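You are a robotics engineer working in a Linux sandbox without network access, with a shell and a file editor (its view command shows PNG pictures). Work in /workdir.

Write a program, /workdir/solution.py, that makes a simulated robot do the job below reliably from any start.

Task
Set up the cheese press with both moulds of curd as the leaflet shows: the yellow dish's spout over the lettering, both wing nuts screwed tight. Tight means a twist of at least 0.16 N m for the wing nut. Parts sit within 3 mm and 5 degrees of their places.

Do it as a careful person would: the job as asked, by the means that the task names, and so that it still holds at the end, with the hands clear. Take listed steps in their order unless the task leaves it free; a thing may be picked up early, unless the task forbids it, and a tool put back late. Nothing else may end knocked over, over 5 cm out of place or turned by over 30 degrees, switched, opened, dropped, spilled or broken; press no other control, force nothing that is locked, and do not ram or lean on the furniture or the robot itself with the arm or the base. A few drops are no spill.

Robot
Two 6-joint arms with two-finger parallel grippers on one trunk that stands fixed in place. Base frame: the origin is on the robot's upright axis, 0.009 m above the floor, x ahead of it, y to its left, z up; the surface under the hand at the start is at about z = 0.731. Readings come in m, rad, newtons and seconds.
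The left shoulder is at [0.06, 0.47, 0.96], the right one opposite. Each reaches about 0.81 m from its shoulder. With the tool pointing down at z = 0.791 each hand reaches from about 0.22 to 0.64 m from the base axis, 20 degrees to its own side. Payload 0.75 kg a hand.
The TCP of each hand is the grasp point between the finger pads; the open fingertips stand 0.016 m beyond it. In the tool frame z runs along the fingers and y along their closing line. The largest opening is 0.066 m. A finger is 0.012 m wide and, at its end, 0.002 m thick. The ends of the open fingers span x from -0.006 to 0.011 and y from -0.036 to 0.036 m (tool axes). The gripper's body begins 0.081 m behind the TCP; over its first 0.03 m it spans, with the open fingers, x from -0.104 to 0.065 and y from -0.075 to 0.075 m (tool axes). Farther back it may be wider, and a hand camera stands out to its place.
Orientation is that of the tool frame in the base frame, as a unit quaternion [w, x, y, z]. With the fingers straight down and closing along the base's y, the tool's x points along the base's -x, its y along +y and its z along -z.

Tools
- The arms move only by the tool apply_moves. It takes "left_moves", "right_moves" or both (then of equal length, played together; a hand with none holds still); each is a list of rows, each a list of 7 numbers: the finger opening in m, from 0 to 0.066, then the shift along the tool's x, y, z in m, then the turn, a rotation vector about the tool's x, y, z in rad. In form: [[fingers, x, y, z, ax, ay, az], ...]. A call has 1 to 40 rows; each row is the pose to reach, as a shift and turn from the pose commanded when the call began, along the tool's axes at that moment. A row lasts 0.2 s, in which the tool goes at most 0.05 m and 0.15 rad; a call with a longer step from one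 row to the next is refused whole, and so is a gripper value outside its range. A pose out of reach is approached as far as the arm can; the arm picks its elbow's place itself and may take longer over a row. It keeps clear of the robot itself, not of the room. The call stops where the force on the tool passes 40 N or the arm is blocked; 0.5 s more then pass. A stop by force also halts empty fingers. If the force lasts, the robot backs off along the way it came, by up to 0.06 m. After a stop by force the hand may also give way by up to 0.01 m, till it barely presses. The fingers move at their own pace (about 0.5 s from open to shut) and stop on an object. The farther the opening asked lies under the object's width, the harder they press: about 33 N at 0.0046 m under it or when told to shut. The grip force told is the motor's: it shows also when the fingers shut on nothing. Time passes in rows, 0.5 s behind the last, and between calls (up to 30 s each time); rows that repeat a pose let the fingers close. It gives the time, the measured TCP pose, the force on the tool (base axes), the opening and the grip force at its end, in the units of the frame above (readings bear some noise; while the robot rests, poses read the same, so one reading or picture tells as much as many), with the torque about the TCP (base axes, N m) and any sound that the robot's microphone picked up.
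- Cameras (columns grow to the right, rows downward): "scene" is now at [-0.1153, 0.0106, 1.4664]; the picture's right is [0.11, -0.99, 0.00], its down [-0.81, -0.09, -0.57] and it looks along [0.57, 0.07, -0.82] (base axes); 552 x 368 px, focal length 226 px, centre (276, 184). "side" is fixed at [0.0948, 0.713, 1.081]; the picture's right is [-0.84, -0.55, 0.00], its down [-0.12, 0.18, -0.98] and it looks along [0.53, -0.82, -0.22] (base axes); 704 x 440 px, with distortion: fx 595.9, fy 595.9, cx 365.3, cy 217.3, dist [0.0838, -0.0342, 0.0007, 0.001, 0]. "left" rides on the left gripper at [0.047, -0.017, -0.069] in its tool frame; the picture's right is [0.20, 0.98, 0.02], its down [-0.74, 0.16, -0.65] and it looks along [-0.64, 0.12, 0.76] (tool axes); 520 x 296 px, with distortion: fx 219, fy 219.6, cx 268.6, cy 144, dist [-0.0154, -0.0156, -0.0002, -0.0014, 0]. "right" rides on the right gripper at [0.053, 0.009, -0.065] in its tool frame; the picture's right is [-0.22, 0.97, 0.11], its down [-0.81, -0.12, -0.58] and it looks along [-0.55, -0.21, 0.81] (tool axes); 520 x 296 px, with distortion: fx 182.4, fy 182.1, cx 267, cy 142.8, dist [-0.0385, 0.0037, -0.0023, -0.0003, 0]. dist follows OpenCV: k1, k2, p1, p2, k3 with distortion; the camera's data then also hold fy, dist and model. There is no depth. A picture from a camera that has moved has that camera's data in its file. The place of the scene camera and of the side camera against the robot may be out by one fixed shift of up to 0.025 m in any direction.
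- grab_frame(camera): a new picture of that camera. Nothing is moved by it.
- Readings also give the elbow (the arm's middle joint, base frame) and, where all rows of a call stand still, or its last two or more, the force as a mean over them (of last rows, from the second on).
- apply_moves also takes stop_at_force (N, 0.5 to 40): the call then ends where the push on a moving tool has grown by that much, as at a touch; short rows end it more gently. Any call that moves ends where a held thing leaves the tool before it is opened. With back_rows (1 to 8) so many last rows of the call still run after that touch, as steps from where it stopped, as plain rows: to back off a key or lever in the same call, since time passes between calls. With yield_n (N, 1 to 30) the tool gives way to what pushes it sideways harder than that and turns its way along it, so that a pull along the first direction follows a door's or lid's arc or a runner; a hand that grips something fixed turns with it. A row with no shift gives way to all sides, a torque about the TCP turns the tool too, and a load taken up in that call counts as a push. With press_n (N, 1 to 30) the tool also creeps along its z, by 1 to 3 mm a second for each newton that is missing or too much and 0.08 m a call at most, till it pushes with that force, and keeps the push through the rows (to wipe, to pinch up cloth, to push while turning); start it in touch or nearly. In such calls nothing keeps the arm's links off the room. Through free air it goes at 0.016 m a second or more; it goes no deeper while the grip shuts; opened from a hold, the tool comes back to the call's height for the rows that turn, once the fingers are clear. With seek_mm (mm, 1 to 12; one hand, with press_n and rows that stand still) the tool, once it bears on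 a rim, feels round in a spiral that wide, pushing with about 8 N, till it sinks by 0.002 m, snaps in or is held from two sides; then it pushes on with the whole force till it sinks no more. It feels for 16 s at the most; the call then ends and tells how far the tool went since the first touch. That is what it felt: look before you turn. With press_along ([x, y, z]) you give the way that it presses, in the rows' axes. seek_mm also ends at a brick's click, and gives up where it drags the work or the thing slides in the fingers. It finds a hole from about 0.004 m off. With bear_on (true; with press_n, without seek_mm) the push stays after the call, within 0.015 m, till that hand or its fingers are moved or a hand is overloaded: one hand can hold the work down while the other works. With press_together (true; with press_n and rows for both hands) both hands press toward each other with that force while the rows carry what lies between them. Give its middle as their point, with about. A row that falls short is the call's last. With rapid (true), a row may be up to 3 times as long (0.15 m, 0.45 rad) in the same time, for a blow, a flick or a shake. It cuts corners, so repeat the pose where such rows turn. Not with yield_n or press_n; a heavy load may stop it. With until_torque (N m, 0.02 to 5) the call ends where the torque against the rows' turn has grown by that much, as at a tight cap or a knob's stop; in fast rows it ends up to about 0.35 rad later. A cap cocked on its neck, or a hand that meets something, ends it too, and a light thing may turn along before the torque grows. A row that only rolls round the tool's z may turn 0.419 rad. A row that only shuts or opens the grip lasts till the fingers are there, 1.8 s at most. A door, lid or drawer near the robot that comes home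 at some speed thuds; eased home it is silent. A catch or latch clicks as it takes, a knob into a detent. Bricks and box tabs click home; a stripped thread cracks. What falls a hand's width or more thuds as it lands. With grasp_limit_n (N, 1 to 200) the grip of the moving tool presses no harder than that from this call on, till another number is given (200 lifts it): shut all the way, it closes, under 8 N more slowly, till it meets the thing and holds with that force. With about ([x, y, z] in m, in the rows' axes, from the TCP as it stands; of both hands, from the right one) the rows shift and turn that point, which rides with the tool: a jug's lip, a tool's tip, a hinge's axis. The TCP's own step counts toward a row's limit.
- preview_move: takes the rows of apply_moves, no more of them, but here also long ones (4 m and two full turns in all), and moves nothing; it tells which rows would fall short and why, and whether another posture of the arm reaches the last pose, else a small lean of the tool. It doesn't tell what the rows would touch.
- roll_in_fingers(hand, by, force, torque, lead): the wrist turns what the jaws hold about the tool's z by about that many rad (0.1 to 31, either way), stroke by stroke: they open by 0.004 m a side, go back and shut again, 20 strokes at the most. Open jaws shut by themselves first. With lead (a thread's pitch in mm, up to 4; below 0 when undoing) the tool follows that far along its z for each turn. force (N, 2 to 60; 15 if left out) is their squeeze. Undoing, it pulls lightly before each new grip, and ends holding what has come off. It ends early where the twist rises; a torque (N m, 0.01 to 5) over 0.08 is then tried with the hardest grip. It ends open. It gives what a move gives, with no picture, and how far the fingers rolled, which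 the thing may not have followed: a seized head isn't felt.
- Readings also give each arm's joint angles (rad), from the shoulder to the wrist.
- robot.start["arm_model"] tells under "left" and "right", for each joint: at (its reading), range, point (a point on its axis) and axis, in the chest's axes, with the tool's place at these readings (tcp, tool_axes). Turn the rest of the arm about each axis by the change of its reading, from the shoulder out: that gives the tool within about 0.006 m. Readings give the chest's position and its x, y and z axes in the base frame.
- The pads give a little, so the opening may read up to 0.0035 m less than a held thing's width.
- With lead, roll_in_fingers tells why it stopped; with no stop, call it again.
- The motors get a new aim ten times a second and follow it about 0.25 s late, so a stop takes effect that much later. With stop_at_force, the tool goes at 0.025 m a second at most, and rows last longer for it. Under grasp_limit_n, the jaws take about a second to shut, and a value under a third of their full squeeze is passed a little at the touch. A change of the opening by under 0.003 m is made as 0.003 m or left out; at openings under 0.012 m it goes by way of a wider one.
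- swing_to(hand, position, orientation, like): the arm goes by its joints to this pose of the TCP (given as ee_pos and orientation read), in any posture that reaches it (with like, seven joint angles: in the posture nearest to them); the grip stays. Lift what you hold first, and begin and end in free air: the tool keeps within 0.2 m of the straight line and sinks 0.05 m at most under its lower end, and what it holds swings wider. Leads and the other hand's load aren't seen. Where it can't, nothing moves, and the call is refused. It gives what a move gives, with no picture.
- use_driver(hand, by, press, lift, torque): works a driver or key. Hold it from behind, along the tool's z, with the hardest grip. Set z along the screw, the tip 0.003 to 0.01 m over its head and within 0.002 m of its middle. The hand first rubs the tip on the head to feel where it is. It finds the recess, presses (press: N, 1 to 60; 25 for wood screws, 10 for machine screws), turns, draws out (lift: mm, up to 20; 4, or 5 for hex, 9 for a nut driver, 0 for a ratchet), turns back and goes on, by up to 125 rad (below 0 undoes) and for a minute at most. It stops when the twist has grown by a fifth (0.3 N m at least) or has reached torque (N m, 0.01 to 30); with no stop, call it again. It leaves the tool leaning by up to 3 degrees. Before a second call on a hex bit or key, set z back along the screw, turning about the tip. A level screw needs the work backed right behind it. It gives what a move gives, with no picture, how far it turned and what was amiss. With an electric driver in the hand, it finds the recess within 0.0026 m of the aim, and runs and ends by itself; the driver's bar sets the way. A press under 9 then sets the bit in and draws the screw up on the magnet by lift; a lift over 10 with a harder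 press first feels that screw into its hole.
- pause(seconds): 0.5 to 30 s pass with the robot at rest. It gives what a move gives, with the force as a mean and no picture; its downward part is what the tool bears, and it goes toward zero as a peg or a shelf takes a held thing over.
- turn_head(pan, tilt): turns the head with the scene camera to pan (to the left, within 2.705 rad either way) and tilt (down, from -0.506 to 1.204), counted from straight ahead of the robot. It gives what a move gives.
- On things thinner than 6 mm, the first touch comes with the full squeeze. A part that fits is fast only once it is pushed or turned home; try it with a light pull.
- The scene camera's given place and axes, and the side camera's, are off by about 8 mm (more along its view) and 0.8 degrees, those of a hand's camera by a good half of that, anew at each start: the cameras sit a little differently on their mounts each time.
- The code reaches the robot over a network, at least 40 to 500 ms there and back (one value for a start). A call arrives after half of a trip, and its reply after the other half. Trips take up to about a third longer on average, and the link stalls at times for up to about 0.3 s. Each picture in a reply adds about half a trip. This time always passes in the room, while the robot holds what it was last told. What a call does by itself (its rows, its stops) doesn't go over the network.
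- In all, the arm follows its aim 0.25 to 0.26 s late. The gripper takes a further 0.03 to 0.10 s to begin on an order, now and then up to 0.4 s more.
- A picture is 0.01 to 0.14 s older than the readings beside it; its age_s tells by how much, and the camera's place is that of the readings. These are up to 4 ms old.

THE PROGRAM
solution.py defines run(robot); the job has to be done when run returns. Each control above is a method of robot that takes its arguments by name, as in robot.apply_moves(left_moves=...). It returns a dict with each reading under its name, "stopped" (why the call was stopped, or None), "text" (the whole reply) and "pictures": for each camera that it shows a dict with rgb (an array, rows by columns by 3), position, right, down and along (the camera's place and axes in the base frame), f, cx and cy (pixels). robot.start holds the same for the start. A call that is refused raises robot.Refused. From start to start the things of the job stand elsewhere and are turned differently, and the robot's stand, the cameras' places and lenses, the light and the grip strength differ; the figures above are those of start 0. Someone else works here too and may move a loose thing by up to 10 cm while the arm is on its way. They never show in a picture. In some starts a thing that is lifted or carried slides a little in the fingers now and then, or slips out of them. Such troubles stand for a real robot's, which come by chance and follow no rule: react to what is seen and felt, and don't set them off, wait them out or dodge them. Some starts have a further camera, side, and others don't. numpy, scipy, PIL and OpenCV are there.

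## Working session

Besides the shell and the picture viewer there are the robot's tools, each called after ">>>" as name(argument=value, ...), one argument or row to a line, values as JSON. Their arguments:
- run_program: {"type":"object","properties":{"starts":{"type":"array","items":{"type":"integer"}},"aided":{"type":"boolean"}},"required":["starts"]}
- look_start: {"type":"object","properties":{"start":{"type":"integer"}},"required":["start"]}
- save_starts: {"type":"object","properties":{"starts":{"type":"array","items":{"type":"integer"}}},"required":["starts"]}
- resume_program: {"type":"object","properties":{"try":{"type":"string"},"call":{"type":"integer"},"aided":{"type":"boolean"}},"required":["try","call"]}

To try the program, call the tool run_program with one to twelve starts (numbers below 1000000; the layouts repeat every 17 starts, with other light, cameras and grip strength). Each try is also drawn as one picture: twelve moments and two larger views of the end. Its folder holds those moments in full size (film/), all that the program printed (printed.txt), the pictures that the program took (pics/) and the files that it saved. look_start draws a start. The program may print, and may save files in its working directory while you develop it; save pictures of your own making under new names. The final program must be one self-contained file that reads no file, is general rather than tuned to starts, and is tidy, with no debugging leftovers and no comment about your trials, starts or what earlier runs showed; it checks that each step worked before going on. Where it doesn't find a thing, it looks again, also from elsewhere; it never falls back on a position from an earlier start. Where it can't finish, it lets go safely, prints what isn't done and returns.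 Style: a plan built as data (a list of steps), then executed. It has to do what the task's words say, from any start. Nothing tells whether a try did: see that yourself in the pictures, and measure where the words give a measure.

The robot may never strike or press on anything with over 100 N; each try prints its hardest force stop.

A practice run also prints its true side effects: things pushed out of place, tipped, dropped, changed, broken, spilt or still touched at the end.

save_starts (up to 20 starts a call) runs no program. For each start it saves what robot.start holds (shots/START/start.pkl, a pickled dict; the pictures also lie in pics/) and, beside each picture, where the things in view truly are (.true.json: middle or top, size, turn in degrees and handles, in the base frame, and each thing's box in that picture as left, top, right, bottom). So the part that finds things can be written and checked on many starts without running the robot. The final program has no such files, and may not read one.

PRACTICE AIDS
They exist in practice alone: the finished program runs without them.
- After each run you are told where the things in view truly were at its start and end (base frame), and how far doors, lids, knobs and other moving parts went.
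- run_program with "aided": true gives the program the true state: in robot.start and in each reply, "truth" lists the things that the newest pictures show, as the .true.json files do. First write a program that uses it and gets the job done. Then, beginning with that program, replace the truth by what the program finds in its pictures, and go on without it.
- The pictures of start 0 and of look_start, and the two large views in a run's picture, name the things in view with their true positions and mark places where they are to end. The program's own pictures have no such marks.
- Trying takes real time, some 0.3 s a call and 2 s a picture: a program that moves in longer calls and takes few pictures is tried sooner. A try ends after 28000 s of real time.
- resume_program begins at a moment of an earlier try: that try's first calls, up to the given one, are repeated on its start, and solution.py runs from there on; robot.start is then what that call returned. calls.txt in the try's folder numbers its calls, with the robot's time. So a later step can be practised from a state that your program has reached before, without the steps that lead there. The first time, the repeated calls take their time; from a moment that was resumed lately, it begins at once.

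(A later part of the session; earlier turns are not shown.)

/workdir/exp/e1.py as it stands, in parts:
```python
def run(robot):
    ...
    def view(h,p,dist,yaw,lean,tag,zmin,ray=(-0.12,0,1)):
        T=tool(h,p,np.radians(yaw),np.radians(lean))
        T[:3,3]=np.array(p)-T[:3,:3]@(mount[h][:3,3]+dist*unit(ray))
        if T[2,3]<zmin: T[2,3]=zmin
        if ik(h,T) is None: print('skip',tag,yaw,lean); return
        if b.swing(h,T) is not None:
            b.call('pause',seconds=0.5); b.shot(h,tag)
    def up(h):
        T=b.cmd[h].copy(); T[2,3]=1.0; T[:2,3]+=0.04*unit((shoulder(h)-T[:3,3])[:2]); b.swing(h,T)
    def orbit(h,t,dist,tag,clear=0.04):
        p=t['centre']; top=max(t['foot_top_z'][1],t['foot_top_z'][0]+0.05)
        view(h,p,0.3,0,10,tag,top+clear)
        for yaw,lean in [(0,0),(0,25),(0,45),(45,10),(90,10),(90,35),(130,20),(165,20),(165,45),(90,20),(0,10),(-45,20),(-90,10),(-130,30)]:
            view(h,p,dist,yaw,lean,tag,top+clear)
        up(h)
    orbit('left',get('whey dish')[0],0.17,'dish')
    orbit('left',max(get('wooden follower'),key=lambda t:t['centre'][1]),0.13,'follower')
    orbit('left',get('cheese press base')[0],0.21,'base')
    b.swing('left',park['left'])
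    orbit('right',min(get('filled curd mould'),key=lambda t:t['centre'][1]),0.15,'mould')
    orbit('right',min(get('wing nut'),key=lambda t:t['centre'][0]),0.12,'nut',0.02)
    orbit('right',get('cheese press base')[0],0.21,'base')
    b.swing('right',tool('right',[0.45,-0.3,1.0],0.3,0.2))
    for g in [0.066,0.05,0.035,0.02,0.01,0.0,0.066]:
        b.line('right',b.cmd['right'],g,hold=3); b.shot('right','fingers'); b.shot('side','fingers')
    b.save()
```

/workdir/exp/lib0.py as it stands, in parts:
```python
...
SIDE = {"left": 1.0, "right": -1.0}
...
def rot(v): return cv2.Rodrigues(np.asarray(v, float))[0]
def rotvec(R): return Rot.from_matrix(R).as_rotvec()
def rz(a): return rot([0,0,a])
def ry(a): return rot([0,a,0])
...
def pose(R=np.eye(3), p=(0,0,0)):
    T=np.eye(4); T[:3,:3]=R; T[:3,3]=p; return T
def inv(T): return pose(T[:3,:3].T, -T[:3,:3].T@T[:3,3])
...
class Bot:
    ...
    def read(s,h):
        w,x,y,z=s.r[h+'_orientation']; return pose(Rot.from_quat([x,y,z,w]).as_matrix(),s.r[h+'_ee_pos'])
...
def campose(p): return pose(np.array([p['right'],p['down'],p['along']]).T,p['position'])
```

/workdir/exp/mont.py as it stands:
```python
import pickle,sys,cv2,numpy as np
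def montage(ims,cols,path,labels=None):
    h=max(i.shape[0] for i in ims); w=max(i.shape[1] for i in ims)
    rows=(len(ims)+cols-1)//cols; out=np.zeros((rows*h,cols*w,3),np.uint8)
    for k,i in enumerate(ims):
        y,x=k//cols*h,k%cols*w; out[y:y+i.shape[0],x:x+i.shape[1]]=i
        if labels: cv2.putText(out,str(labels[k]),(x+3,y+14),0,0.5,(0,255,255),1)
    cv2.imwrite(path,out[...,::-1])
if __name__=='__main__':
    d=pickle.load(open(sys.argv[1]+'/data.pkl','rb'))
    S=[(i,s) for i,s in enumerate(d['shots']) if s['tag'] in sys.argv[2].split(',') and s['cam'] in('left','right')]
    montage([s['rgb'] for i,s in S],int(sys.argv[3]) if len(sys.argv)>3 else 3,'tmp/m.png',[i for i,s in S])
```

View /workdir/tmp/m.png

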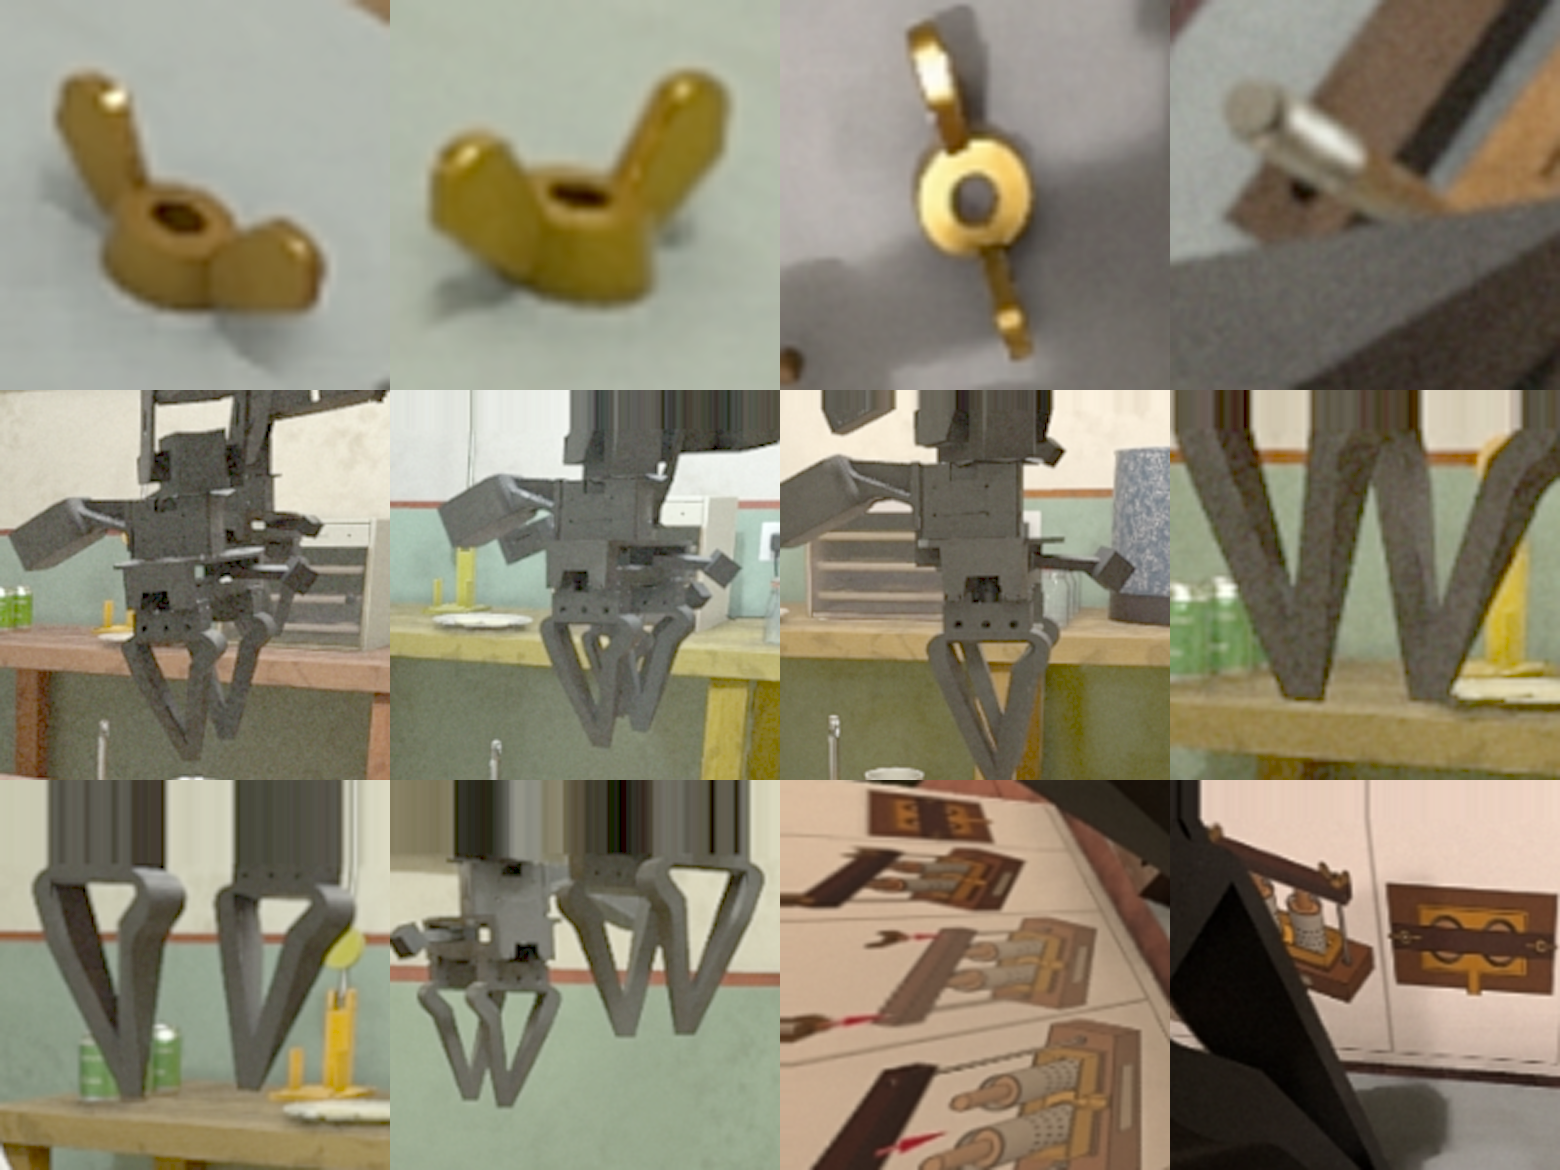

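```bash
cd /workdir; cat > exp/vis0.py <<'E'
from lib0 import *
from scipy.ndimage import uniform_filter1d
MM=1e-3
def apply(T,P): return P@T[:3,:3].T+T[:3,3]
class Shape:
    """mm in, m stored"""
    def __init__(s,spacing):
        s.spacing=spacing; s.P=[]; s.D=[]; s.sil=[]; s.solids=[]; s.ids=[]
    def line(s,a,b,n=None):
        a,b=np.array(a,float),np.array(b,float); n=n or max(1,int(round(np.linalg.norm(b-a)/s.spacing+0.13)))
        t=(np.arange(n)+.5)/n; s.P.append((a+t[:,None]*(b-a))*MM); s.D.append(np.tile((b-a)/n*MM,(n,1)))
    def loop(s,pts,close=True):
        for a,b in zip(pts,pts[1:]+(pts[:1] if close else [])): s.line(a,b)
    def circle(s,x,y,z,r,n):
        a=(np.arange(n)+.5)*2*np.pi/n
        s.P.append(np.c_[x+r*np.cos(a),y+r*np.sin(a),np.full(n,z)]*MM); s.D.append(np.c_[-np.sin(a),np.cos(a),0*a]*r*MM*2*np.pi/n)
    def box(s,x0,x1,y0,y1,z0,z1,sign=1,edges='btv'):
        lo,hi=np.array([x0,y0,z0])*MM,np.array([x1,y1,z1])*MM
        s.solids.append(('box',sign,(lo+hi)/2,(hi-lo)/2))
        c=[(x0,y0),(x1,y0),(x1,y1),(x0,y1)]
        if 'b' in edges: s.loop([(*p,z0) for p in c])
        if 't' in edges: s.loop([(*p,z1) for p in c])
        if 'v' in edges:
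            for p in c: s.line((*p,z0),(*p,z1))
    def cyl(s,x,y,z0,z1,r,sign=1,edges='btv',top=None,n=24,m=None):
        top=r if top is None else top
        s.solids.append(('cyl',sign,np.array([x,y,(z0+z1)/2])*MM,np.array([min(r,top)]*2+[(z1-z0)/2])*MM))
        if 'b' in edges: s.circle(x,y,z0,r,n)
        if 't' in edges: s.circle(x,y,z1,top,n)
        if 'v' in edges:
            m=m or max(1,int(round((z1-z0)/s.spacing+.13))); t=(np.arange(m)+.5)/m
            for side in(-1,1): s.sil.append(np.c_[np.full(m,x),np.full(m,y),z0+t*(z1-z0),r+t*(top-r),np.full(m,(z1-z0)/m),np.full(m,side/MM)]*MM)
    def done(s):
        s.ids=np.concatenate([np.full(len(p),i) for i,p in enumerate(s.P+s.sil)])
        s.P=np.vstack(s.P); s.D=np.vstack(s.D); s.sil=np.vstack(s.sil) if s.sil else np.zeros((0,6)); return s
    def edges(s,eye):
        S=s.sil; v=eye[:2]-S[:,:2]; d=np.linalg.norm(v,axis=1)
        a=np.arctan2(v[:,1],v[:,0])+S[:,5]*np.arccos(np.minimum(S[:,3]/d,1))
        P=np.c_[S[:,0]+S[:,3]*np.cos(a),S[:,1]+S[:,3]*np.sin(a),S[:,2]]
        return np.vstack([s.P,P]),np.vstack([s.D,np.c_[0*a,0*a,S[:,4]*np.where(d>S[:,3],1,1e-3)]])
    def thickness(s,eye,P):
        V=P-eye; V=np.where(np.abs(V)<1e-9,1e-9,V); tot=np.zeros(len(P))
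        for kind,sign,c,h in s.solids:
            o=eye-c; t0,t1=(-h-o)/V,(h-o)/V; lo,hi=np.minimum(t0,t1),np.maximum(t0,t1)
            if kind=='box': lo,hi=lo.max(1),hi.min(1)
            else:
                a=V[:,0]**2+V[:,1]**2; b=V[:,:2]@o[:2]/a; w=np.sqrt(np.maximum(b*b-(o[:2]@o[:2]-h[0]**2)/a,0))
                lo,hi=np.maximum(lo[:,2],-b-w),np.minimum(hi[:,2],-b+w)
            tot+=sign*np.maximum(np.minimum(hi,1)-np.maximum(lo,0),0)
        return tot*np.linalg.norm(V,axis=1)
DIM=dict(
 board=dict(L=450,W=150,H=12),
 base=dict(L=130,W=65,H=30,fx=86.5,fy=43.5,fw=3,fh=3,sx=110,sr=4,tr=4.6,tl=16,top=174),
 dish=dict(L=85,W=42.5,H=24,t=3,fl=3,rx=39,ri=30.6,ro=33,rh=6.5,sw=10,sl=72,sh=11,st=2),
 mould=dict(r=29,ri=26.8,H=70,lip=29.8,curd=54),
 follower=dict(r=25.8,h=14,k=12,H=50),
 beam=dict(L=128,W=16,H=20,hx=110,hr=5.5),
 nut=dict(r=10.5,rt=8,h=11,ri=4.2,t=2,x1=26,z1=15,x2=24,z2=23,x3=19,z3=24,z0=2),
)
def make(name,d):
    g=type('g',(),d)
    if name=='board':
        s=Shape(12); s.box(-g.L,g.L,-g.W,g.W,-g.H,0,edges='t')
    if name=='base':
        s=Shape(7); s.box(-g.L,g.L,-g.W,g.W,0,g.H)
        s.box(-g.fx-g.fw,g.fx+g.fw,-g.fy-g.fw,g.fy+g.fw,g.H,g.H+g.fh,edges='t'); s.box(-g.fx,g.fx,-g.fy,g.fy,g.H,g.H+g.fh,-1,edges='t')
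        for x in(-g.sx,g.sx):
            s.cyl(x,0,g.H+8,g.top-g.tl,g.sr,edges='v',m=24); s.cyl(x,0,g.top-g.tl,g.top,g.tr,edges='tv',n=12,m=5)
    if name=='dish':
        s=Shape(5); s.box(-g.L,g.L,-g.W,g.W,0,g.H); s.box(g.t-g.L,g.L-g.t,g.t-g.W,g.W-g.t,g.fl,g.H,-1,edges='bt')
        for x in(-g.rx,g.rx):
            s.cyl(x,0,g.fl,g.rh,g.ro,edges='t'); s.cyl(x,0,g.fl,g.rh,g.ri,-1,edges='t')
        s.box(-g.sw,g.sw,-g.sl,-g.W,0,g.sh,edges='b'); s.box(g.st-g.sw,g.sw-g.st,-g.sl,-g.W,g.fl,g.sh,-1,edges='')
        for x in(-g.sw,g.sw): s.line((x,-g.sl,g.sh),(x,-g.W,g.sh))
    if name=='mould':
        s=Shape(5); s.cyl(0,0,0,g.H,g.r,edges='bv',n=36); s.circle(0,0,g.H-1,g.lip,36); s.cyl(0,0,g.curd,g.H,g.ri,-1,edges='bt',n=36)
    if name=='follower':
        s=Shape(4); s.cyl(0,0,0,g.h,g.r,n=36,m=3); s.cyl(0,0,g.h,g.H,g.k,edges='tv',n=18,m=9)
    if name=='beam':
        s=Shape(5); s.box(-g.L,g.L,-g.W,g.W,0,g.H)
        for x in(-g.hx,g.hx): s.cyl(x,0,0,g.H,g.hr,-1,edges='bt',n=12)
    if name=='nut':
        s=Shape(2.5); s.cyl(0,0,0,g.h,g.r,top=g.rt,m=4); s.cyl(0,0,0,g.h,g.ri,-1,edges='bt',n=12)
        for k in(-1,1):
            s.box(*sorted([k*8,k*16]),-g.t,g.t,6,13,edges=''); s.box(*sorted([k*14,k*24]),-g.t,g.t,13,20,edges='')
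            for y in(-g.t,g.t):
                pts=[(k*9.5,y,g.z0),(k*g.x1,y,g.z1),(k*g.x2,y,g.z2),(k*g.x3,y,g.z3),(k*7.5,y,g.h)]
                for a,b,n in zip(pts,pts[1:],(7,3,2,6)): s.line(a,b,n)
    return s.done()
class Node:
    def __init__(s,T): s.T=T.copy()
    def nudge(s,d): s.T=pose(rot(d[3:])@s.T[:3,:3],s.T[:3,3]+d[:3])
class Part(Node):
    def __init__(s,name,T,scale): s.name=name; s.T=T; s.scale=scale
    @property
    def shape(s): return SH[s.name]
    def local(s,P): return apply(inv(s.T),P)/s.scale
SH={n:make(n,d) for n,d in DIM.items()}
class View(Node):
    def __init__(s,p):
        s.T=campose(p); u,_,vt=np.linalg.svd(s.T[:3,:3]); s.T[:3,:3]=u@vt; s.T0=s.T.copy(); s.p=p
        s.f=p['f']; s.c=np.array([p['cx'],p['cy']])-OFF; img=p['rgb'].astype(np.float32); H,W=img.shape[:2]
        s.valid=np.zeros((H,W),np.uint8); s.valid[2:-2,2:-2]=1
        if 'dist' in p:
            K=np.array([[s.f,0,s.c[0]],[0,p['fy'],s.c[1]],[0,0,1]]); K2=K.copy(); K2[1,1]=s.f
            m=cv2.initUndistortRectifyMap(K,np.array(p['dist'],float),None,K2,(W,H),cv2.CV_32FC1)
            img=cv2.remap(img,*m,cv2.INTER_CUBIC,borderMode=cv2.BORDER_REPLICATE); s.valid&=cv2.remap(s.valid,*m,cv2.INTER_NEAREST)
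        s.img=np.clip(img,0,255)
    def project(s,P):
        C=apply(inv(s.T),P); return s.c+s.f*C[...,:2]/np.maximum(C[...,2:],1e-3),C
    def sees(s,uv):
        H,W=s.valid.shape; return s.valid[np.clip(uv[...,1]+.5,0,H-1).astype(int),np.clip(uv[...,0]+.5,0,W-1).astype(int)]>0
    def at(s,uv,img=None): return cv2.remap(s.img if img is None else img,uv.astype(np.float32),None,cv2.INTER_LINEAR,borderMode=cv2.BORDER_REPLICATE)
OFF=0.5
def visible(view,part,others):
    eye=view.T[:3,3]; L,D=part.shape.edges(part.local(eye)); P=apply(part.T,L*part.scale)
    uv,C=view.project(P); idx=np.flatnonzero(view.sees(uv)&(C[:,2]>0.02))
    for o in others:
        if len(idx): idx=idx[o.shape.thickness(o.local(eye),o.local(P[idx]))<0.0008]
    t=view.project(P[idx]+0.01*part.scale*D[idx]@part.T[:3,:3].T)[0]-uv[idx]; ln=np.linalg.norm(t,axis=1)+1e-12
    return idx,L[idx],uv[idx],t/ln[:,None],np.minimum(ln*100/4,1.5)
def candidates(view,uv,t,R):
    n=t[:,::-1]*[-1,1]; k=np.arange(-R-2,R+2.1,1.0); base=uv[:,None]+k[None,:,None]*n[:,None]
    prof=sum(view.at(base+a*t[:,None]) for a in(-1.3,0,1.3))/3
    d=(prof[:,2:]-prof[:,:-2])/2; m=uniform_filter1d(prof,5,axis=1)[:,1:-1]+6; mn=np.linalg.norm(m,axis=2)
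    par=(d*m).sum(2)/mn; g=np.sqrt(np.maximum((d*d).sum(2)-0.88*par**2,0))
    a,b,c=g[:,:-2],g[:,1:-1],g[:,2:]; peak=(b>=a)&(b>c)
    off=k[2:-2]+np.where(peak,0.5*(a-c)/np.minimum(a-2*b+c,-1e-6),0)
    st=b/(1.2+0.008*mn[:,1:-1]); st=np.where(peak,st**3/(1+st**2),0)
    top=np.argsort(-st,axis=1)[:,:4]
    return n,np.take_along_axis(off,top,1),np.minimum(np.take_along_axis(st,top,1),6)
def skew(v): return np.array([[0,-v[2],v[1]],[v[2],0,-v[0]],[-v[1],v[0],0]])
def fit(pairs,priors,sigmas=(6,4,2.5,1.5,1,.7),dims=(),inner=3):
    """pairs: (view, part, occluders); priors: (node,T0,sd6)"""
    nodes=list({id(p[0]):p[0] for p in priors}.values()); col={id(n):6*i for i,n in enumerate(nodes)}; N=6*len(nodes)+len(dims)
    for sg in sigmas:
        M=[]
        alt={d:make(d[0],dict(DIM[d[0]],**{d[1]:DIM[d[0]][d[1]]+1e-4})) for d in dims}
        for v,p,occ in pairs:
            idx,L,uv,t,w=visible(v,p,occ)
            if len(idx)<3: continue
            dL={j:(alt[d].edges(p.local(v.T[:3,3]))[0][idx]-L)/1e-4 for j,d in enumerate(dims) if d[0]==p.name}
            M.append((v,p,L,uv,w,*candidates(v,uv,t,int(np.ceil(2.5*sg))),dL))
        dd=np.zeros(len(dims))
        for it in range(inner):
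            Hm=np.zeros((N,N)); g=np.zeros(N); stats={}
            for v,p,L,uv,w,n,off,st,dL in M:
                L=L+sum(dL[j]*dd[j] for j in dL)
                P=apply(p.T,L*p.scale); u,C=v.project(P); r=off-((u-uv)*n).sum(1)[:,None]
                q=st*np.exp(-.5*(r/sg)**2); Q=q.sum(1); r=(q*r).sum(1)/(Q+1e-9); conf=Q/(Q+0.5)
                G=np.c_[n,-(n*C[:,:2]).sum(1)/C[:,2]]*v.f/C[:,2:]@v.T[:3,:3].T
                Js=[];cs=[]
                for node,sign in((p,1),(v,-1)):
                    if id(node) in col: Js.append(sign*np.c_[G,np.cross(P-node.T[:3,3],G)]); cs+=range(col[id(node)],col[id(node)]+6)
                for j in dL: Js.append((G*(dL[j]*p.scale@p.T[:3,:3].T)).sum(1)[:,None]); cs.append(6*len(nodes)+j)
                stats[id(v),id(p)]=(w.sum(),(w*conf).sum(),np.sqrt((w*conf*r*r).sum()/((w*conf).sum()+1e-9)))
                if not cs: continue
                J=np.hstack(Js); W=w*conf/(1.5*sg)**2
                Hm[np.ix_(cs,cs)]+=J.T@(J*W[:,None]); g[cs]+=J.T@(W*r)
            for node,T0,sd in priors:
                c=col[id(node)]; r=np.r_[T0[:3,3]-node.T[:3,3],rotvec(T0[:3,:3]@node.T[:3,:3].T)]; W=1/np.array(sd)**2
                Hm[range(c,c+6),range(c,c+6)]+=W; g[c:c+6]+=W*r
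            for j in range(len(dims)): Hm[6*len(nodes)+j,6*len(nodes)+j]+=1
            x=np.linalg.solve(Hm,g)
            for n_ in nodes: n_.nudge(x[col[id(n_)]:col[id(n_)]+6])
            dd+=x[6*len(nodes):]
        for j,d in enumerate(dims): DIM[d[0]][d[1]]+=dd[j]
        for nme in {d[0] for d in dims}: SH[nme]=make(nme,DIM[nme])
    return stats,Hm
def draw(view,parts,z=2,gam=0.8):
    im=cv2.resize((255*(view.img/255)**gam).astype(np.uint8),None,fx=z,fy=z,interpolation=cv2.INTER_CUBIC)
    for p in parts:
        idx,L,uv,t,w=visible(view,p,parts)
        for u,tt in zip(uv,t):
            a=((u+.5)*z-.5)*16; cv2.line(im,tuple((a-tt*20).astype(int)),tuple((a+tt*20).astype(int)),(0,255,255),1,cv2.LINE_AA,4)
    return im
NAMES={'whey dish':'dish','filled curd mould':'mould','wooden follower':'follower','press beam':'beam','wing nut':'nut','cheese press base':'base','press parts board':'board'}
MID=dict(dish=(0,-14.75,12),mould=(0,0,35),follower=(0,0,25),beam=(0,0,10),nut=(0,0,12),base=(0,0,87),board=(0,0,-2))
def truth_part(t,scale):
    n=NAMES[t['name']]; R=rz(np.radians(t['yaw'])); p=Part(n,pose(R,np.array(t['centre'])-R@np.array(MID[n])*MM*scale),scale); p.t=t; p.T0=p.T.copy(); return p
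E
cat > exp/b1.py <<'E'
from vis0 import *
from mont import montage
import sys
np.set_printoptions(precision=2,suppress=True,linewidth=170)
def load(run,last=999):
    S=pickle.load(open(f'/workdir/runs/{run}/data.pkl','rb'))['shots'][:last]
    scale=[t for t in S[0]['truth'] if t['name']=='press parts board'][0]['size'][0]/0.9
    cache={}
    def get(t):
        k=(t['name'],tuple(t['centre']),t['yaw'])
        if k not in cache: cache[k]=truth_part(t,scale)
        return cache[k]
    board=[get(t) for t in S[0]['truth'] if t['name']=='press parts board'][0]
    V=[]
    for i,s in enumerate(S):
        if s['tag']=='fingers': continue
        v=View(s); v.i=i; v.parts=[get(t) for t in s['truth'] if t['name'] in NAMES]
        if board not in v.parts: v.parts.append(board)
        V.append(v)
    for h in SIDE:
        W=[v for v in V if v.p['cam']==h]
        if not W: continue
        m=np.percentile([v.img.max(2) for v in W],75,axis=0)<60; m[:60]=0
        m=cv2.dilate(m.astype(np.uint8),np.ones((9,9),np.uint8))
        for v in W: v.valid[m>0]=0
    return V,list(cache.values())
def viewfit(v,starts):
    best=None
    for T in starts:
        v.T=T.copy()
        st,H=fit([(v,p,v.parts) for p in v.parts],[(v,v.T0,[.015]*3+[.06]*3)],sigmas=(10,7,5,3.5,2.5,1.5,1))
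        sc=sum(s[1] for s in st.values())-0.4*sum(s[0] for s in st.values())
        if best is None or sc>best[0]: best=sc,v.T.copy(),sum(s[1] for s in st.values())/max(1,sum(s[0] for s in st.values())),H
    v.T=best[1]; v.q=best[2]; v.H=best[3]
if __name__=='__main__':
    V,parts=load('003_start6')
    prev={}
    for v in V:
        t=time.time()
        viewfit(v,[v.T0,v.T0@prev.get(v.p['cam'],np.eye(4))]); D=inv(v.T0)@v.T
        if v.q>.45: prev[v.p['cam']]=D
        print(v.i,v.p['cam'],round(v.q,2),D[:3,3]*1e3,np.degrees(rotvec(D[:3,:3])),round(time.time()-t,1))
    I=[0,2,4,9,18,20,27,31,36,45,62,65]
    montage([draw(V[i],V[i].parts,1) for i in I],3,'/workdir/tmp/m.png',I)
E
cd exp; python3 b1.py
```

```text
Traceback (most recent call last):
  File "/workdir/exp/b1.py", line 36, in <module>
    V,parts=load('003_start6')
            ~~~~^^^^^^^^^^^^^^
  File "/workdir/exp/b1.py", line 7, in load
    scale=[t for t in S[0]['truth'] if t['name']=='press parts board'][0]['size'][0]/0.9
          ~~~~~~~~~~~~~~~~~~~~~~~~~~~~~~~~~~~~~~~~~~~~~~~~~~~~~~~~~~~~^^^
IndexError: list index out of range
```

View /workdir/tmp/m.png

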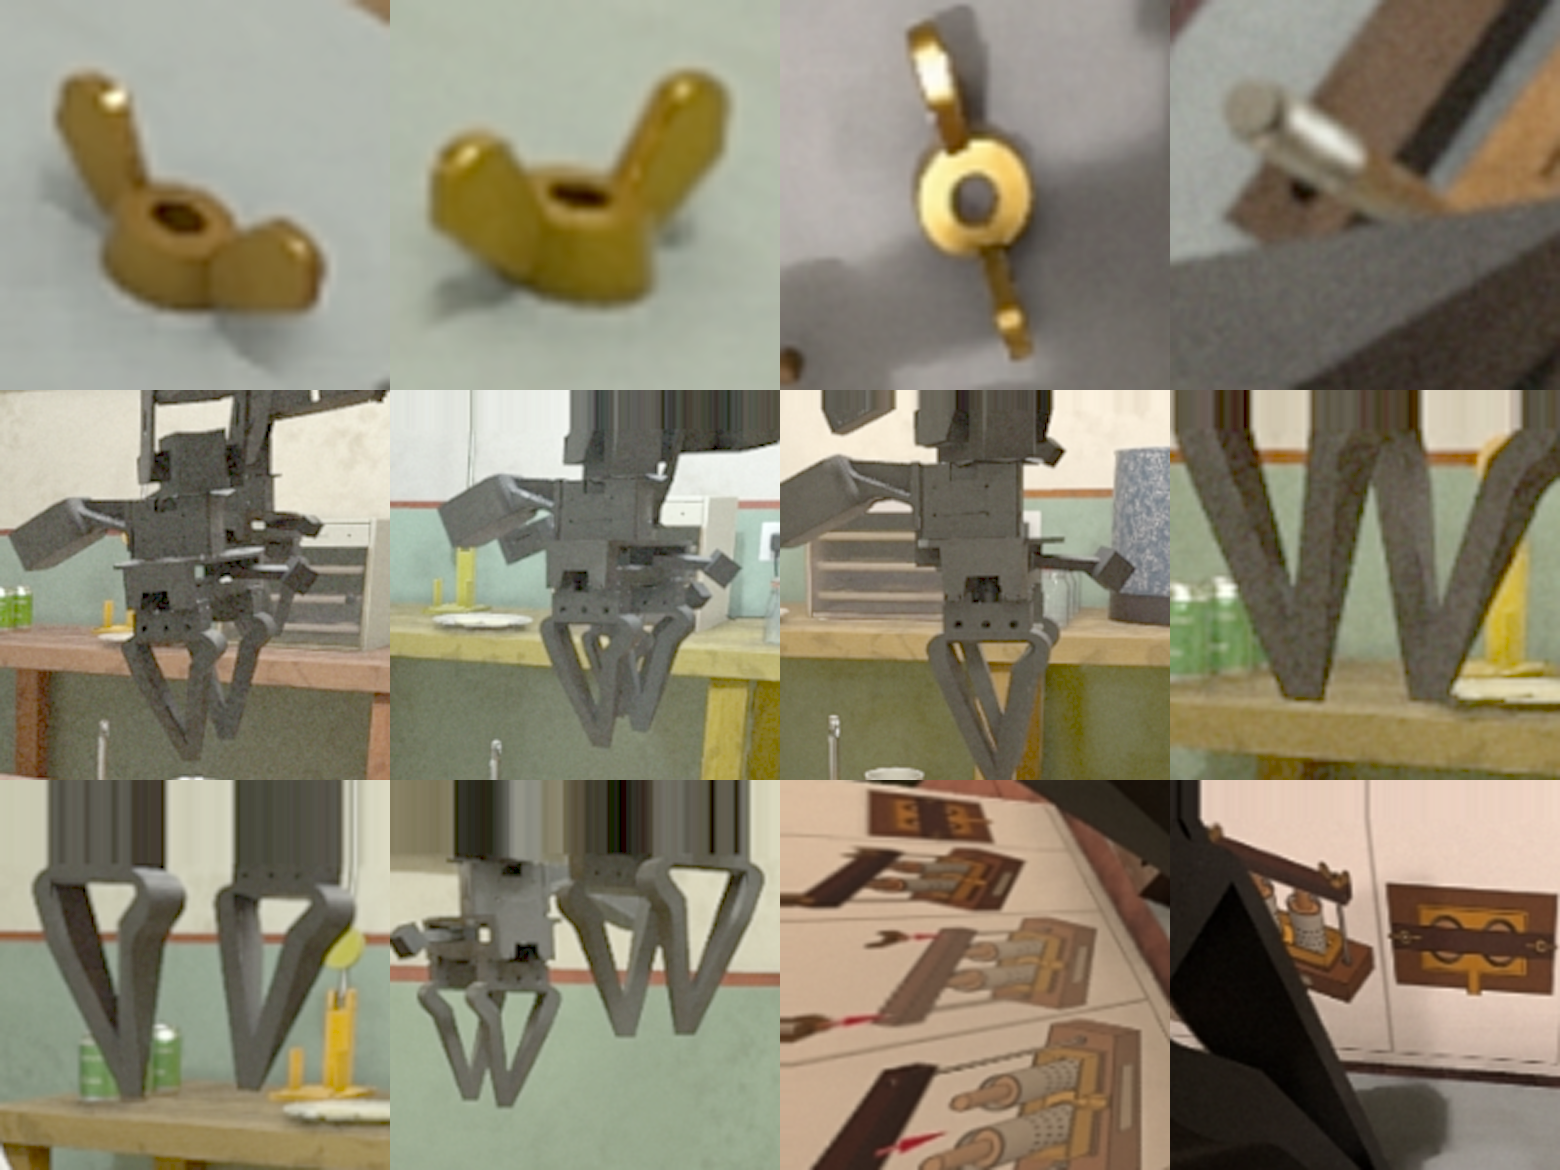

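```bash
cd /workdir/exp; python3 - <<'E'
s=open('b1.py').read()
s=s.replace("for t in S[0]['truth'] if t['name']=='press parts board'","for s in S for t in s['truth'] if t['name']=='press parts board'")
s=s.replace("        if board not in v.parts: v.parts.append(board)\n","""        if board not in v.parts: v.parts.append(board)
        if not any(p.name=='base' for p in v.parts): v.parts.append([get(t) for s in S[i:]+S[::-1] for t in s['truth'] if t['name']=='cheese press base'][0])
""")
open('b1.py','w').write(s)
E
python3 b1.py
```

```text
0 scene 0.84 [-2.68 -0.51  1.26] [-0.95  0.54 -0.23] 0.4
1 side 0.85 [ 5.89 15.93  0.55] [-0.13  0.22 -0.13] 0.4
2 left 0.84 [-10.1   -2.34   8.62] [-1.5   3.35  4.46] 0.2
3 left 0.82 [-7.9  -2.1   7.97] [-1.56  3.24  4.38] 0.2
4 left 0.81 [-9.68 -2.1   6.93] [ 0.13 -0.9   4.22] 0.2
5 left 0.73 [-11.5   -5.01   3.14] [ 0.76 -4.4   1.69] 0.2
6 left 0.82 [-5.   -8.46  5.79] [-3.68 -0.01  4.06] 0.1
7 left 0.78 [-0.62 -8.39  4.02] [-3.63 -1.98  2.15] 0.1
8 left 0.81 [  6.69 -11.67   0.56] [ 0.78 -2.62  3.6 ] 0.1
9 left 0.78 [ 7.81 -6.94  4.28] [-1.44 -3.62  2.26] 0.1
10 left 0.76 [10.22 -5.45  2.81] [-1.66 -3.8   1.84] 0.1
11 left 0.82 [ 3.27 -9.74  3.88] [-2.33 -2.75  2.92] 0.1
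12 left 0.81 [-6.42 -3.09  7.62] [-1.17  1.2   4.56] 0.2
13 left 0.83 [-5.38  2.5  10.04] [ 1.25 -0.75  4.38] 0.4
14 left 0.83 [0.47 5.04 9.65] [ 3.61 -1.04  2.96] 0.3
15 left 0.81 [ 6.86  5.99 14.72] [ 0.71 -3.03  3.37] 0.3
16 left 0.77 [-8.57 -6.39  7.17] [-1.81 -0.54  5.16] 0.1
17 left 0.81 [-13.33  -9.25   5.97] [-0.91 -3.13  3.55] 0.1
18 left 0.82 [  2.88 -12.88   3.83] [-5.93 -2.92 -0.35] 0.1
19 left 0.61 [  0.83 -15.16   0.5 ] [-2.02 -0.08  2.93] 0.1
20 left 0.81 [ 8.62 -9.41  6.69] [-2.57 -4.03  0.38] 0.1
21 left 0.82 [11.97 -3.12  8.12] [-0.2  -5.1  -0.11] 0.1
22 left 0.82 [  5.77 -13.58   3.06] [-4.62 -3.7   1.3 ] 0.1
23 left 0.57 [ 4.68 -5.66  0.81] [-4.51 -4.42  2.75] 0.1
24 left 0.83 [-5.65  8.72  9.36] [5.21 2.09 1.4 ] 0.3
25 left 0.78 [ 7.08  9.45 13.45] [ 2.49 -3.01  2.26] 0.2
26 left 0.84 [-9.13 -9.38  7.17] [-0.41 -1.42  3.68] 0.2
27 left 0.83 [  5.82 -14.3    7.49] [-3.27 -2.87  1.92] 0.2
28 left 0.81 [16.04 -3.54 12.27] [-0.37 -4.01  2.2 ] 0.2
29 left 0.82 [ 4.54  4.32 13.38] [ 3.52 -2.7   0.4 ] 0.2
30 right 0.85 [-1.43 -1.51  2.09] [-0.35  0.99  3.47] 0.2
31 right 0.8 [-3.97  0.92  3.42] [0.28 0.79 4.  ] 0.1
32 right 0.82 [-5.59  2.16  3.97] [-0.47 -1.87  4.18] 0.2
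33 right 0.82 [-10.55   1.9    2.91] [-0.09 -4.36  2.48] 0.2
34 right 0.82 [-3.46 -2.33  2.29] [-1.63 -0.76  3.8 ] 0.2
35 right 0.83 [ 0.66 -4.2   1.66] [-2.24 -2.37  2.97] 0.3
36 right 0.85 [-0.03 -5.57 -1.9 ] [ 0.25 -3.31  3.36] 0.3
37 right 0.81 [ 4.4  -3.67 -0.53] [-0.66 -3.7   2.9 ] 0.2
38 right 0.8 [6.13 0.58 0.12] [ 0.78 -3.72  2.7 ] 0.2
39 right 0.84 [13.74 -1.15  0.78] [ 0.92 -1.38  4.25] 0.3
40 right 0.85 [ 0.45 -4.75  0.32] [-1.29 -2.94  3.3 ] 0.3
41 right 0.8 [-3.74  1.45  3.32] [-0.11 -0.29  4.15] 0.2
42 right 0.76 [-0.96  9.14  4.46] [ 1.37 -1.76  4.11] 0.1
43 right 0.91 [-1.65  2.9   0.42] [ 0.99 -0.9   3.51] 0.0
44 right 0.87 [ 3.16  2.05 -0.87] [-0.42 -0.1   4.  ] 0.1
45 right 0.84 [-4.76 -1.46  3.6 ] [-0.22  1.46  3.58] 0.2
46 right 0.6 [-3.08 -8.27 -1.4 ] [-1.79 -0.54  4.59] 0.2
47 right 0.56 [-8.09 -0.15  1.  ] [-0.46  1.19  0.91] 0.2
48 right 0.8 [-9.75 -0.24  1.23] [-0.86 -4.88  2.23] 0.2
49 right 0.76 [-3.65 -1.86  1.89] [-1.36 -0.68  3.72] 0.2
50 right 0.79 [ 0.93 -4.75  2.31] [-2.2  -2.48  2.95] 0.2
51 right 0.81 [ 0.31 -7.77 -1.24] [-0.03 -3.52  3.15] 0.3
52 right 0.8 [ 5.31 -4.74  0.23] [-0.76 -3.81  2.73] 0.3
53 right 0.79 [ 7.84 -2.24  1.22] [ 0.23 -3.94  2.47] 0.2
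54 right 0.8 [13.48 -1.93 -0.98] [ 0.79 -1.09  4.3 ] 0.3
55 right 0.78 [ 0.85 -5.49  0.52] [-1.2  -3.04  3.12] 0.3
56 right 0.66 [-4.45  1.63  3.38] [ 0.14 -0.47  4.05] 0.1
57 right 0.74 [-1.64  7.1   4.99] [ 0.86 -1.6   3.87] 0.1
58 right 0.67 [2.33 6.48 4.43] [ 2.49 -2.22  3.23] 0.1
59 right 0.74 [10.46  5.81  3.78] [ 0.68 -2.47  4.16] 0.1
60 right 0.85 [-4.08 -1.99  0.38] [-0.9   0.26  3.91] 0.3
61 right 0.85 [-7.79  2.57  2.98] [-0.97 -2.15  3.75] 0.3
62 right 0.84 [-2.22 -5.29  1.39] [-2.77  1.22  2.25] 0.2
63 right 0.85 [ 2.09 -5.04  2.23] [-4.   -1.25  1.07] 0.2
64 right 0.85 [ 2.54 -5.23 -0.97] [-1.7  -3.27  2.87] 0.2
65 right 0.84 [ 4.59 -3.04  2.27] [-2.41 -3.91  1.11] 0.2
66 right 0.84 [6.43 1.03 3.28] [-0.38 -4.84  0.48] 0.2
67 right 0.85 [10.45 -0.17 -0.29] [ 1.05 -3.64  2.78] 0.3
68 right 0.84 [ 2.96 -4.62  1.95] [-3.27 -2.25  2.01] 0.2
69 right 0.85 [-5.16 -3.51  0.88] [-0.49  2.22  2.7 ] 0.3
70 right 0.84 [-3.83  3.86  1.6 ] [2.02 0.36 3.41] 0.3
71 right 0.85 [-2.93  4.69  1.49] [ 3.66 -0.95  1.39] 0.2
72 right 0.86 [4.75 5.82 1.96] [ 2.11 -3.14  2.41] 0.3
```

View /workdir/tmp/m.png

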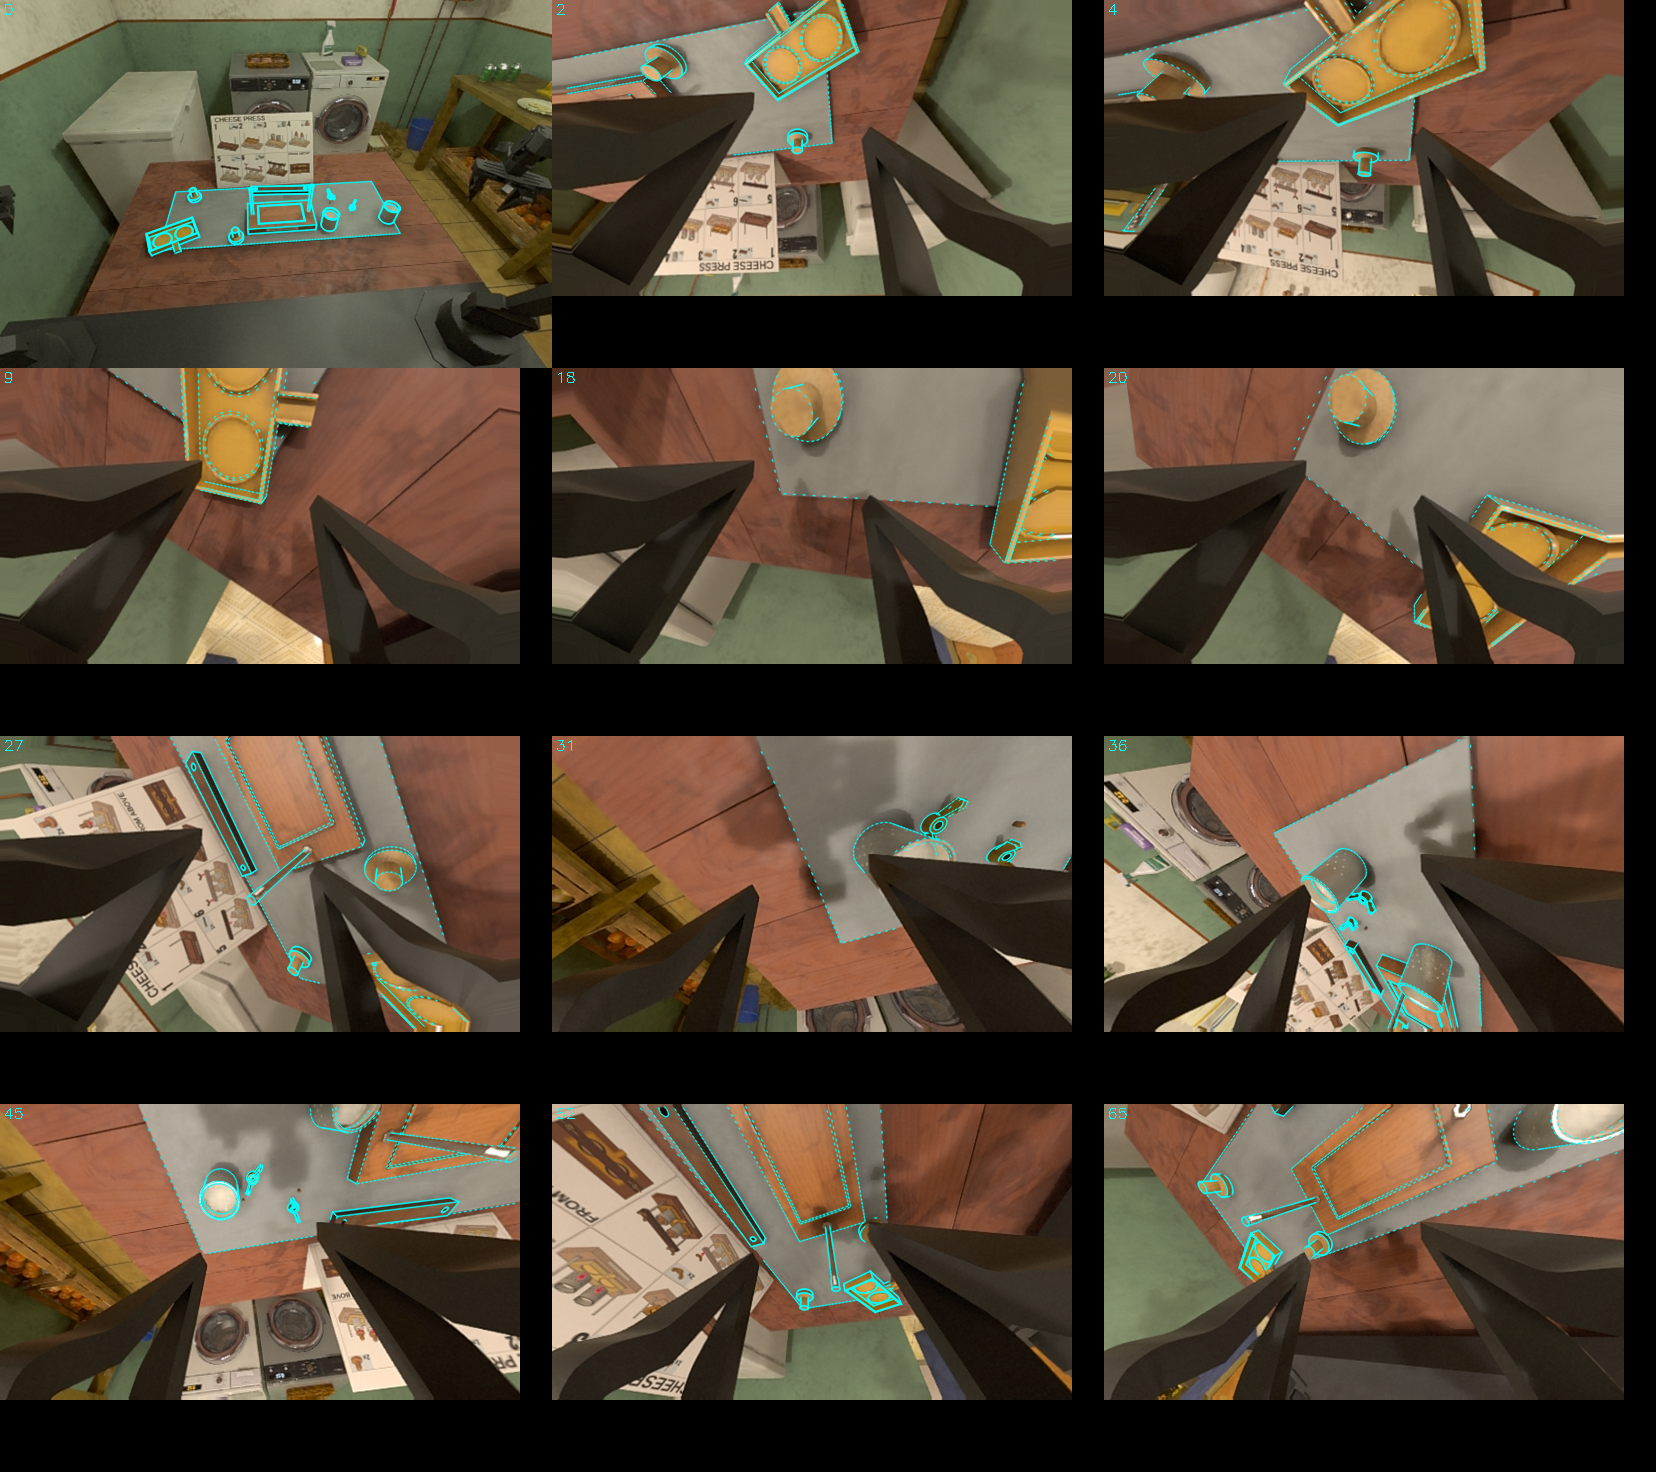

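```bash
cd /workdir/exp; cat > b2.py <<'E'
from b1 import *
import vis0
allV=[];allP=[]
for run,last in(('003_start6',999),('003_start13',52)):
    V,parts=load(run,last); prev={}
    for p in parts:
        if p.name=='dish' and p.t['tilt']>3:
            c=np.array(p.t['centre']); R=ry(-np.radians(p.t['tilt'])); p.T=pose(R,c-R@c)@p.T; p.T0=p.T.copy()
    for v in V:
        v.run=run
        viewfit(v,[v.T0,v.T0@prev.get(v.p['cam'],np.eye(4))]); D=inv(v.T0)@v.T
        if v.q>.7: prev[v.p['cam']]=D
    print(run,[round(v.q,2) for v in V if v.q<.72])
    allV+=[v for v in V if v.q>.72]; allP+=parts
used={id(p) for v in allV for p in v.parts}; allP=[p for p in allP if id(p) in used]
dims=[(n,k) for n in DIM for k in DIM[n] if (n,k) not in[('board','L'),('board','H')]]
pri=[(v,v.T0,[.02]*3+[.1]*3) for v in allV]+[(p,p.T0,[.0003,.0003,.0001,1e-4,1e-4,.006] if p.t['tilt']==0 else [.005]*3+[.2,.2,.05]) for p in allP]
st,H=fit([(v,p,v.parts) for v in allV for p in v.parts],pri,sigmas=(2,1.5,1.5,1,1,1,.7,.7,.6,.6),dims=dims)
for n in DIM: print(n,{k:round(float(x),1) for k,x in DIM[n].items()})
for p in allP: print(p.name,(p.T[:3,3]-p.T0[:3,3])*1e3,np.degrees(rotvec(p.T[:3,:3]@p.T0[:3,:3].T)))
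pickle.dump([dict(run=v.run,i=v.i,cam=v.p['cam'],T=v.T,T0=v.T0,r=v.p['r'],cmd=v.p['cmd'],H=H[6*k:6*k+6,6*k:6*k+6]) for k,v in enumerate(allV)],open('../tmp/poses.pkl','wb'))
pickle.dump(DIM,open('../tmp/dim.pkl','wb'))
g=lambda run,i:[v for v in allV if v.run.endswith(run) and v.i==i][0]
L=[]
for run,i,x,y in[('13',3,200,75),('13',19,235,75),('13',33,190,100),('13',50,300,75),('13',41,250,75),('13',50,420,75),('t6',63,200,90),('t6',18,260,75),('13',49,380,75)]:
    v=g(run,i); im=draw(v,v.parts,3); L.append(im[3*(y-75):3*(y+75),3*(x-90):3*(x+90)])
montage(L,3,'../tmp/m.png')
E
python3 b2.py
```

```text
003_start6 [np.float64(0.61), np.float64(0.57), np.float64(0.6), np.float64(0.56), np.float64(0.55), np.float64(0.66), np.float64(0.67)]
003_start13 [np.float64(0.17), np.float64(0.68), np.float64(0.72), np.float64(0.68), np.float64(0.69)]
board {'L': 450.0, 'W': 149.5, 'H': 12.0}
base {'L': 129.2, 'W': 64.4, 'H': 31.8, 'fx': 88.2, 'fy': 46.3, 'fw': -0.0, 'fh': 0.7, 'sx': 108.2, 'sr': 3.7, 'tr': 3.3, 'tl': 16.3, 'top': 171.8}
dish {'L': 84.8, 'W': 42.4, 'H': 22.2, 't': 3.6, 'fl': 3.5, 'rx': 42.6, 'ri': 32.2, 'ro': 32.2, 'rh': 3.4, 'sw': 11.0, 'sl': 70.6, 'sh': 15.7, 'st': 2.0}
mould {'r': 28.9, 'ri': 27.9, 'H': 69.2, 'lip': 29.4, 'curd': 47.2}
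follower {'r': 25.9, 'h': 11.3, 'k': 12.5, 'H': 48.5}
beam {'L': 127.9, 'W': 15.8, 'H': 19.1, 'hx': 108.0, 'hr': 4.6}
nut {'r': 10.2, 'rt': 8.9, 'h': 10.5, 'ri': 4.1, 't': 1.8, 'x1': 25.9, 'z1': 11.7, 'x2': 25.3, 'z2': 22.2, 'x3': 16.2, 'z3': 23.4, 'z0': -1.3}
board [-0.73  0.23 -1.07] [-0.01 -0.    0.26]
dish [-0.06  0.72 -0.07] [-0.   -0.    0.01]
mould [-0.45 -0.28  0.03] [-0.  0.  0.]
follower [0.11 0.01 0.28] [ 0. -0. -0.]
mould [-0.15  0.25 -0.  ] [-0. -0. -0.]
follower [0.55 0.35 0.27] [0. 0. 0.]
beam [-0.15  0.11 -0.04] [-0.  -0.   0.2]
nut [ 0.19 -0.   -0.15] [ 0.    0.   -0.25]
nut [-0.08 -0.46 -0.07] [-0.    0.    0.13]
base [-0.11  0.21  0.7 ] [0.   0.   0.27]
mould [ 0.36 -0.04  0.08] [-0. -0. -0.]
nut [0.29 0.06 0.  ] [ 0.   -0.    0.07]
mould [ 0.06 -0.34  0.04] [-0. -0.  0.]
mould [ 0.16 -0.26 -0.01] [-0. -0.  0.]
nut [ 0.17 -0.19  0.01] [ 0.    0.   -0.26]
mould [ 0.09 -0.08 -0.01] [-0.  0.  0.]
mould [-0.25 -0.19  0.01] [-0.  0.  0.]
board [-0.71  0.03 -0.79] [-0.01 -0.   -0.41]
dish [-0.55 -0.22  0.09] [-0.24  0.55 -0.46]
mould [0.22 0.7  0.13] [-0.  0.  0.]
follower [0.41 0.06 0.07] [0. 0. 0.]
mould [-0.08 -0.13 -0.05] [ 0. -0.  0.]
follower [-0.42  0.22  0.19] [0. 0. 0.]
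beam [-0.41  0.19 -0.15] [-0.   -0.   -0.35]
nut [-0.08 -0.43 -0.07] [-0.   -0.    0.05]
nut [ 0.48 -0.63 -0.03] [0.   0.   0.14]
base [ 0.11 -0.26  0.64] [ 0.   0.  -0.5]
follower [0.49 0.23 0.06] [-0.  0.  0.]
```

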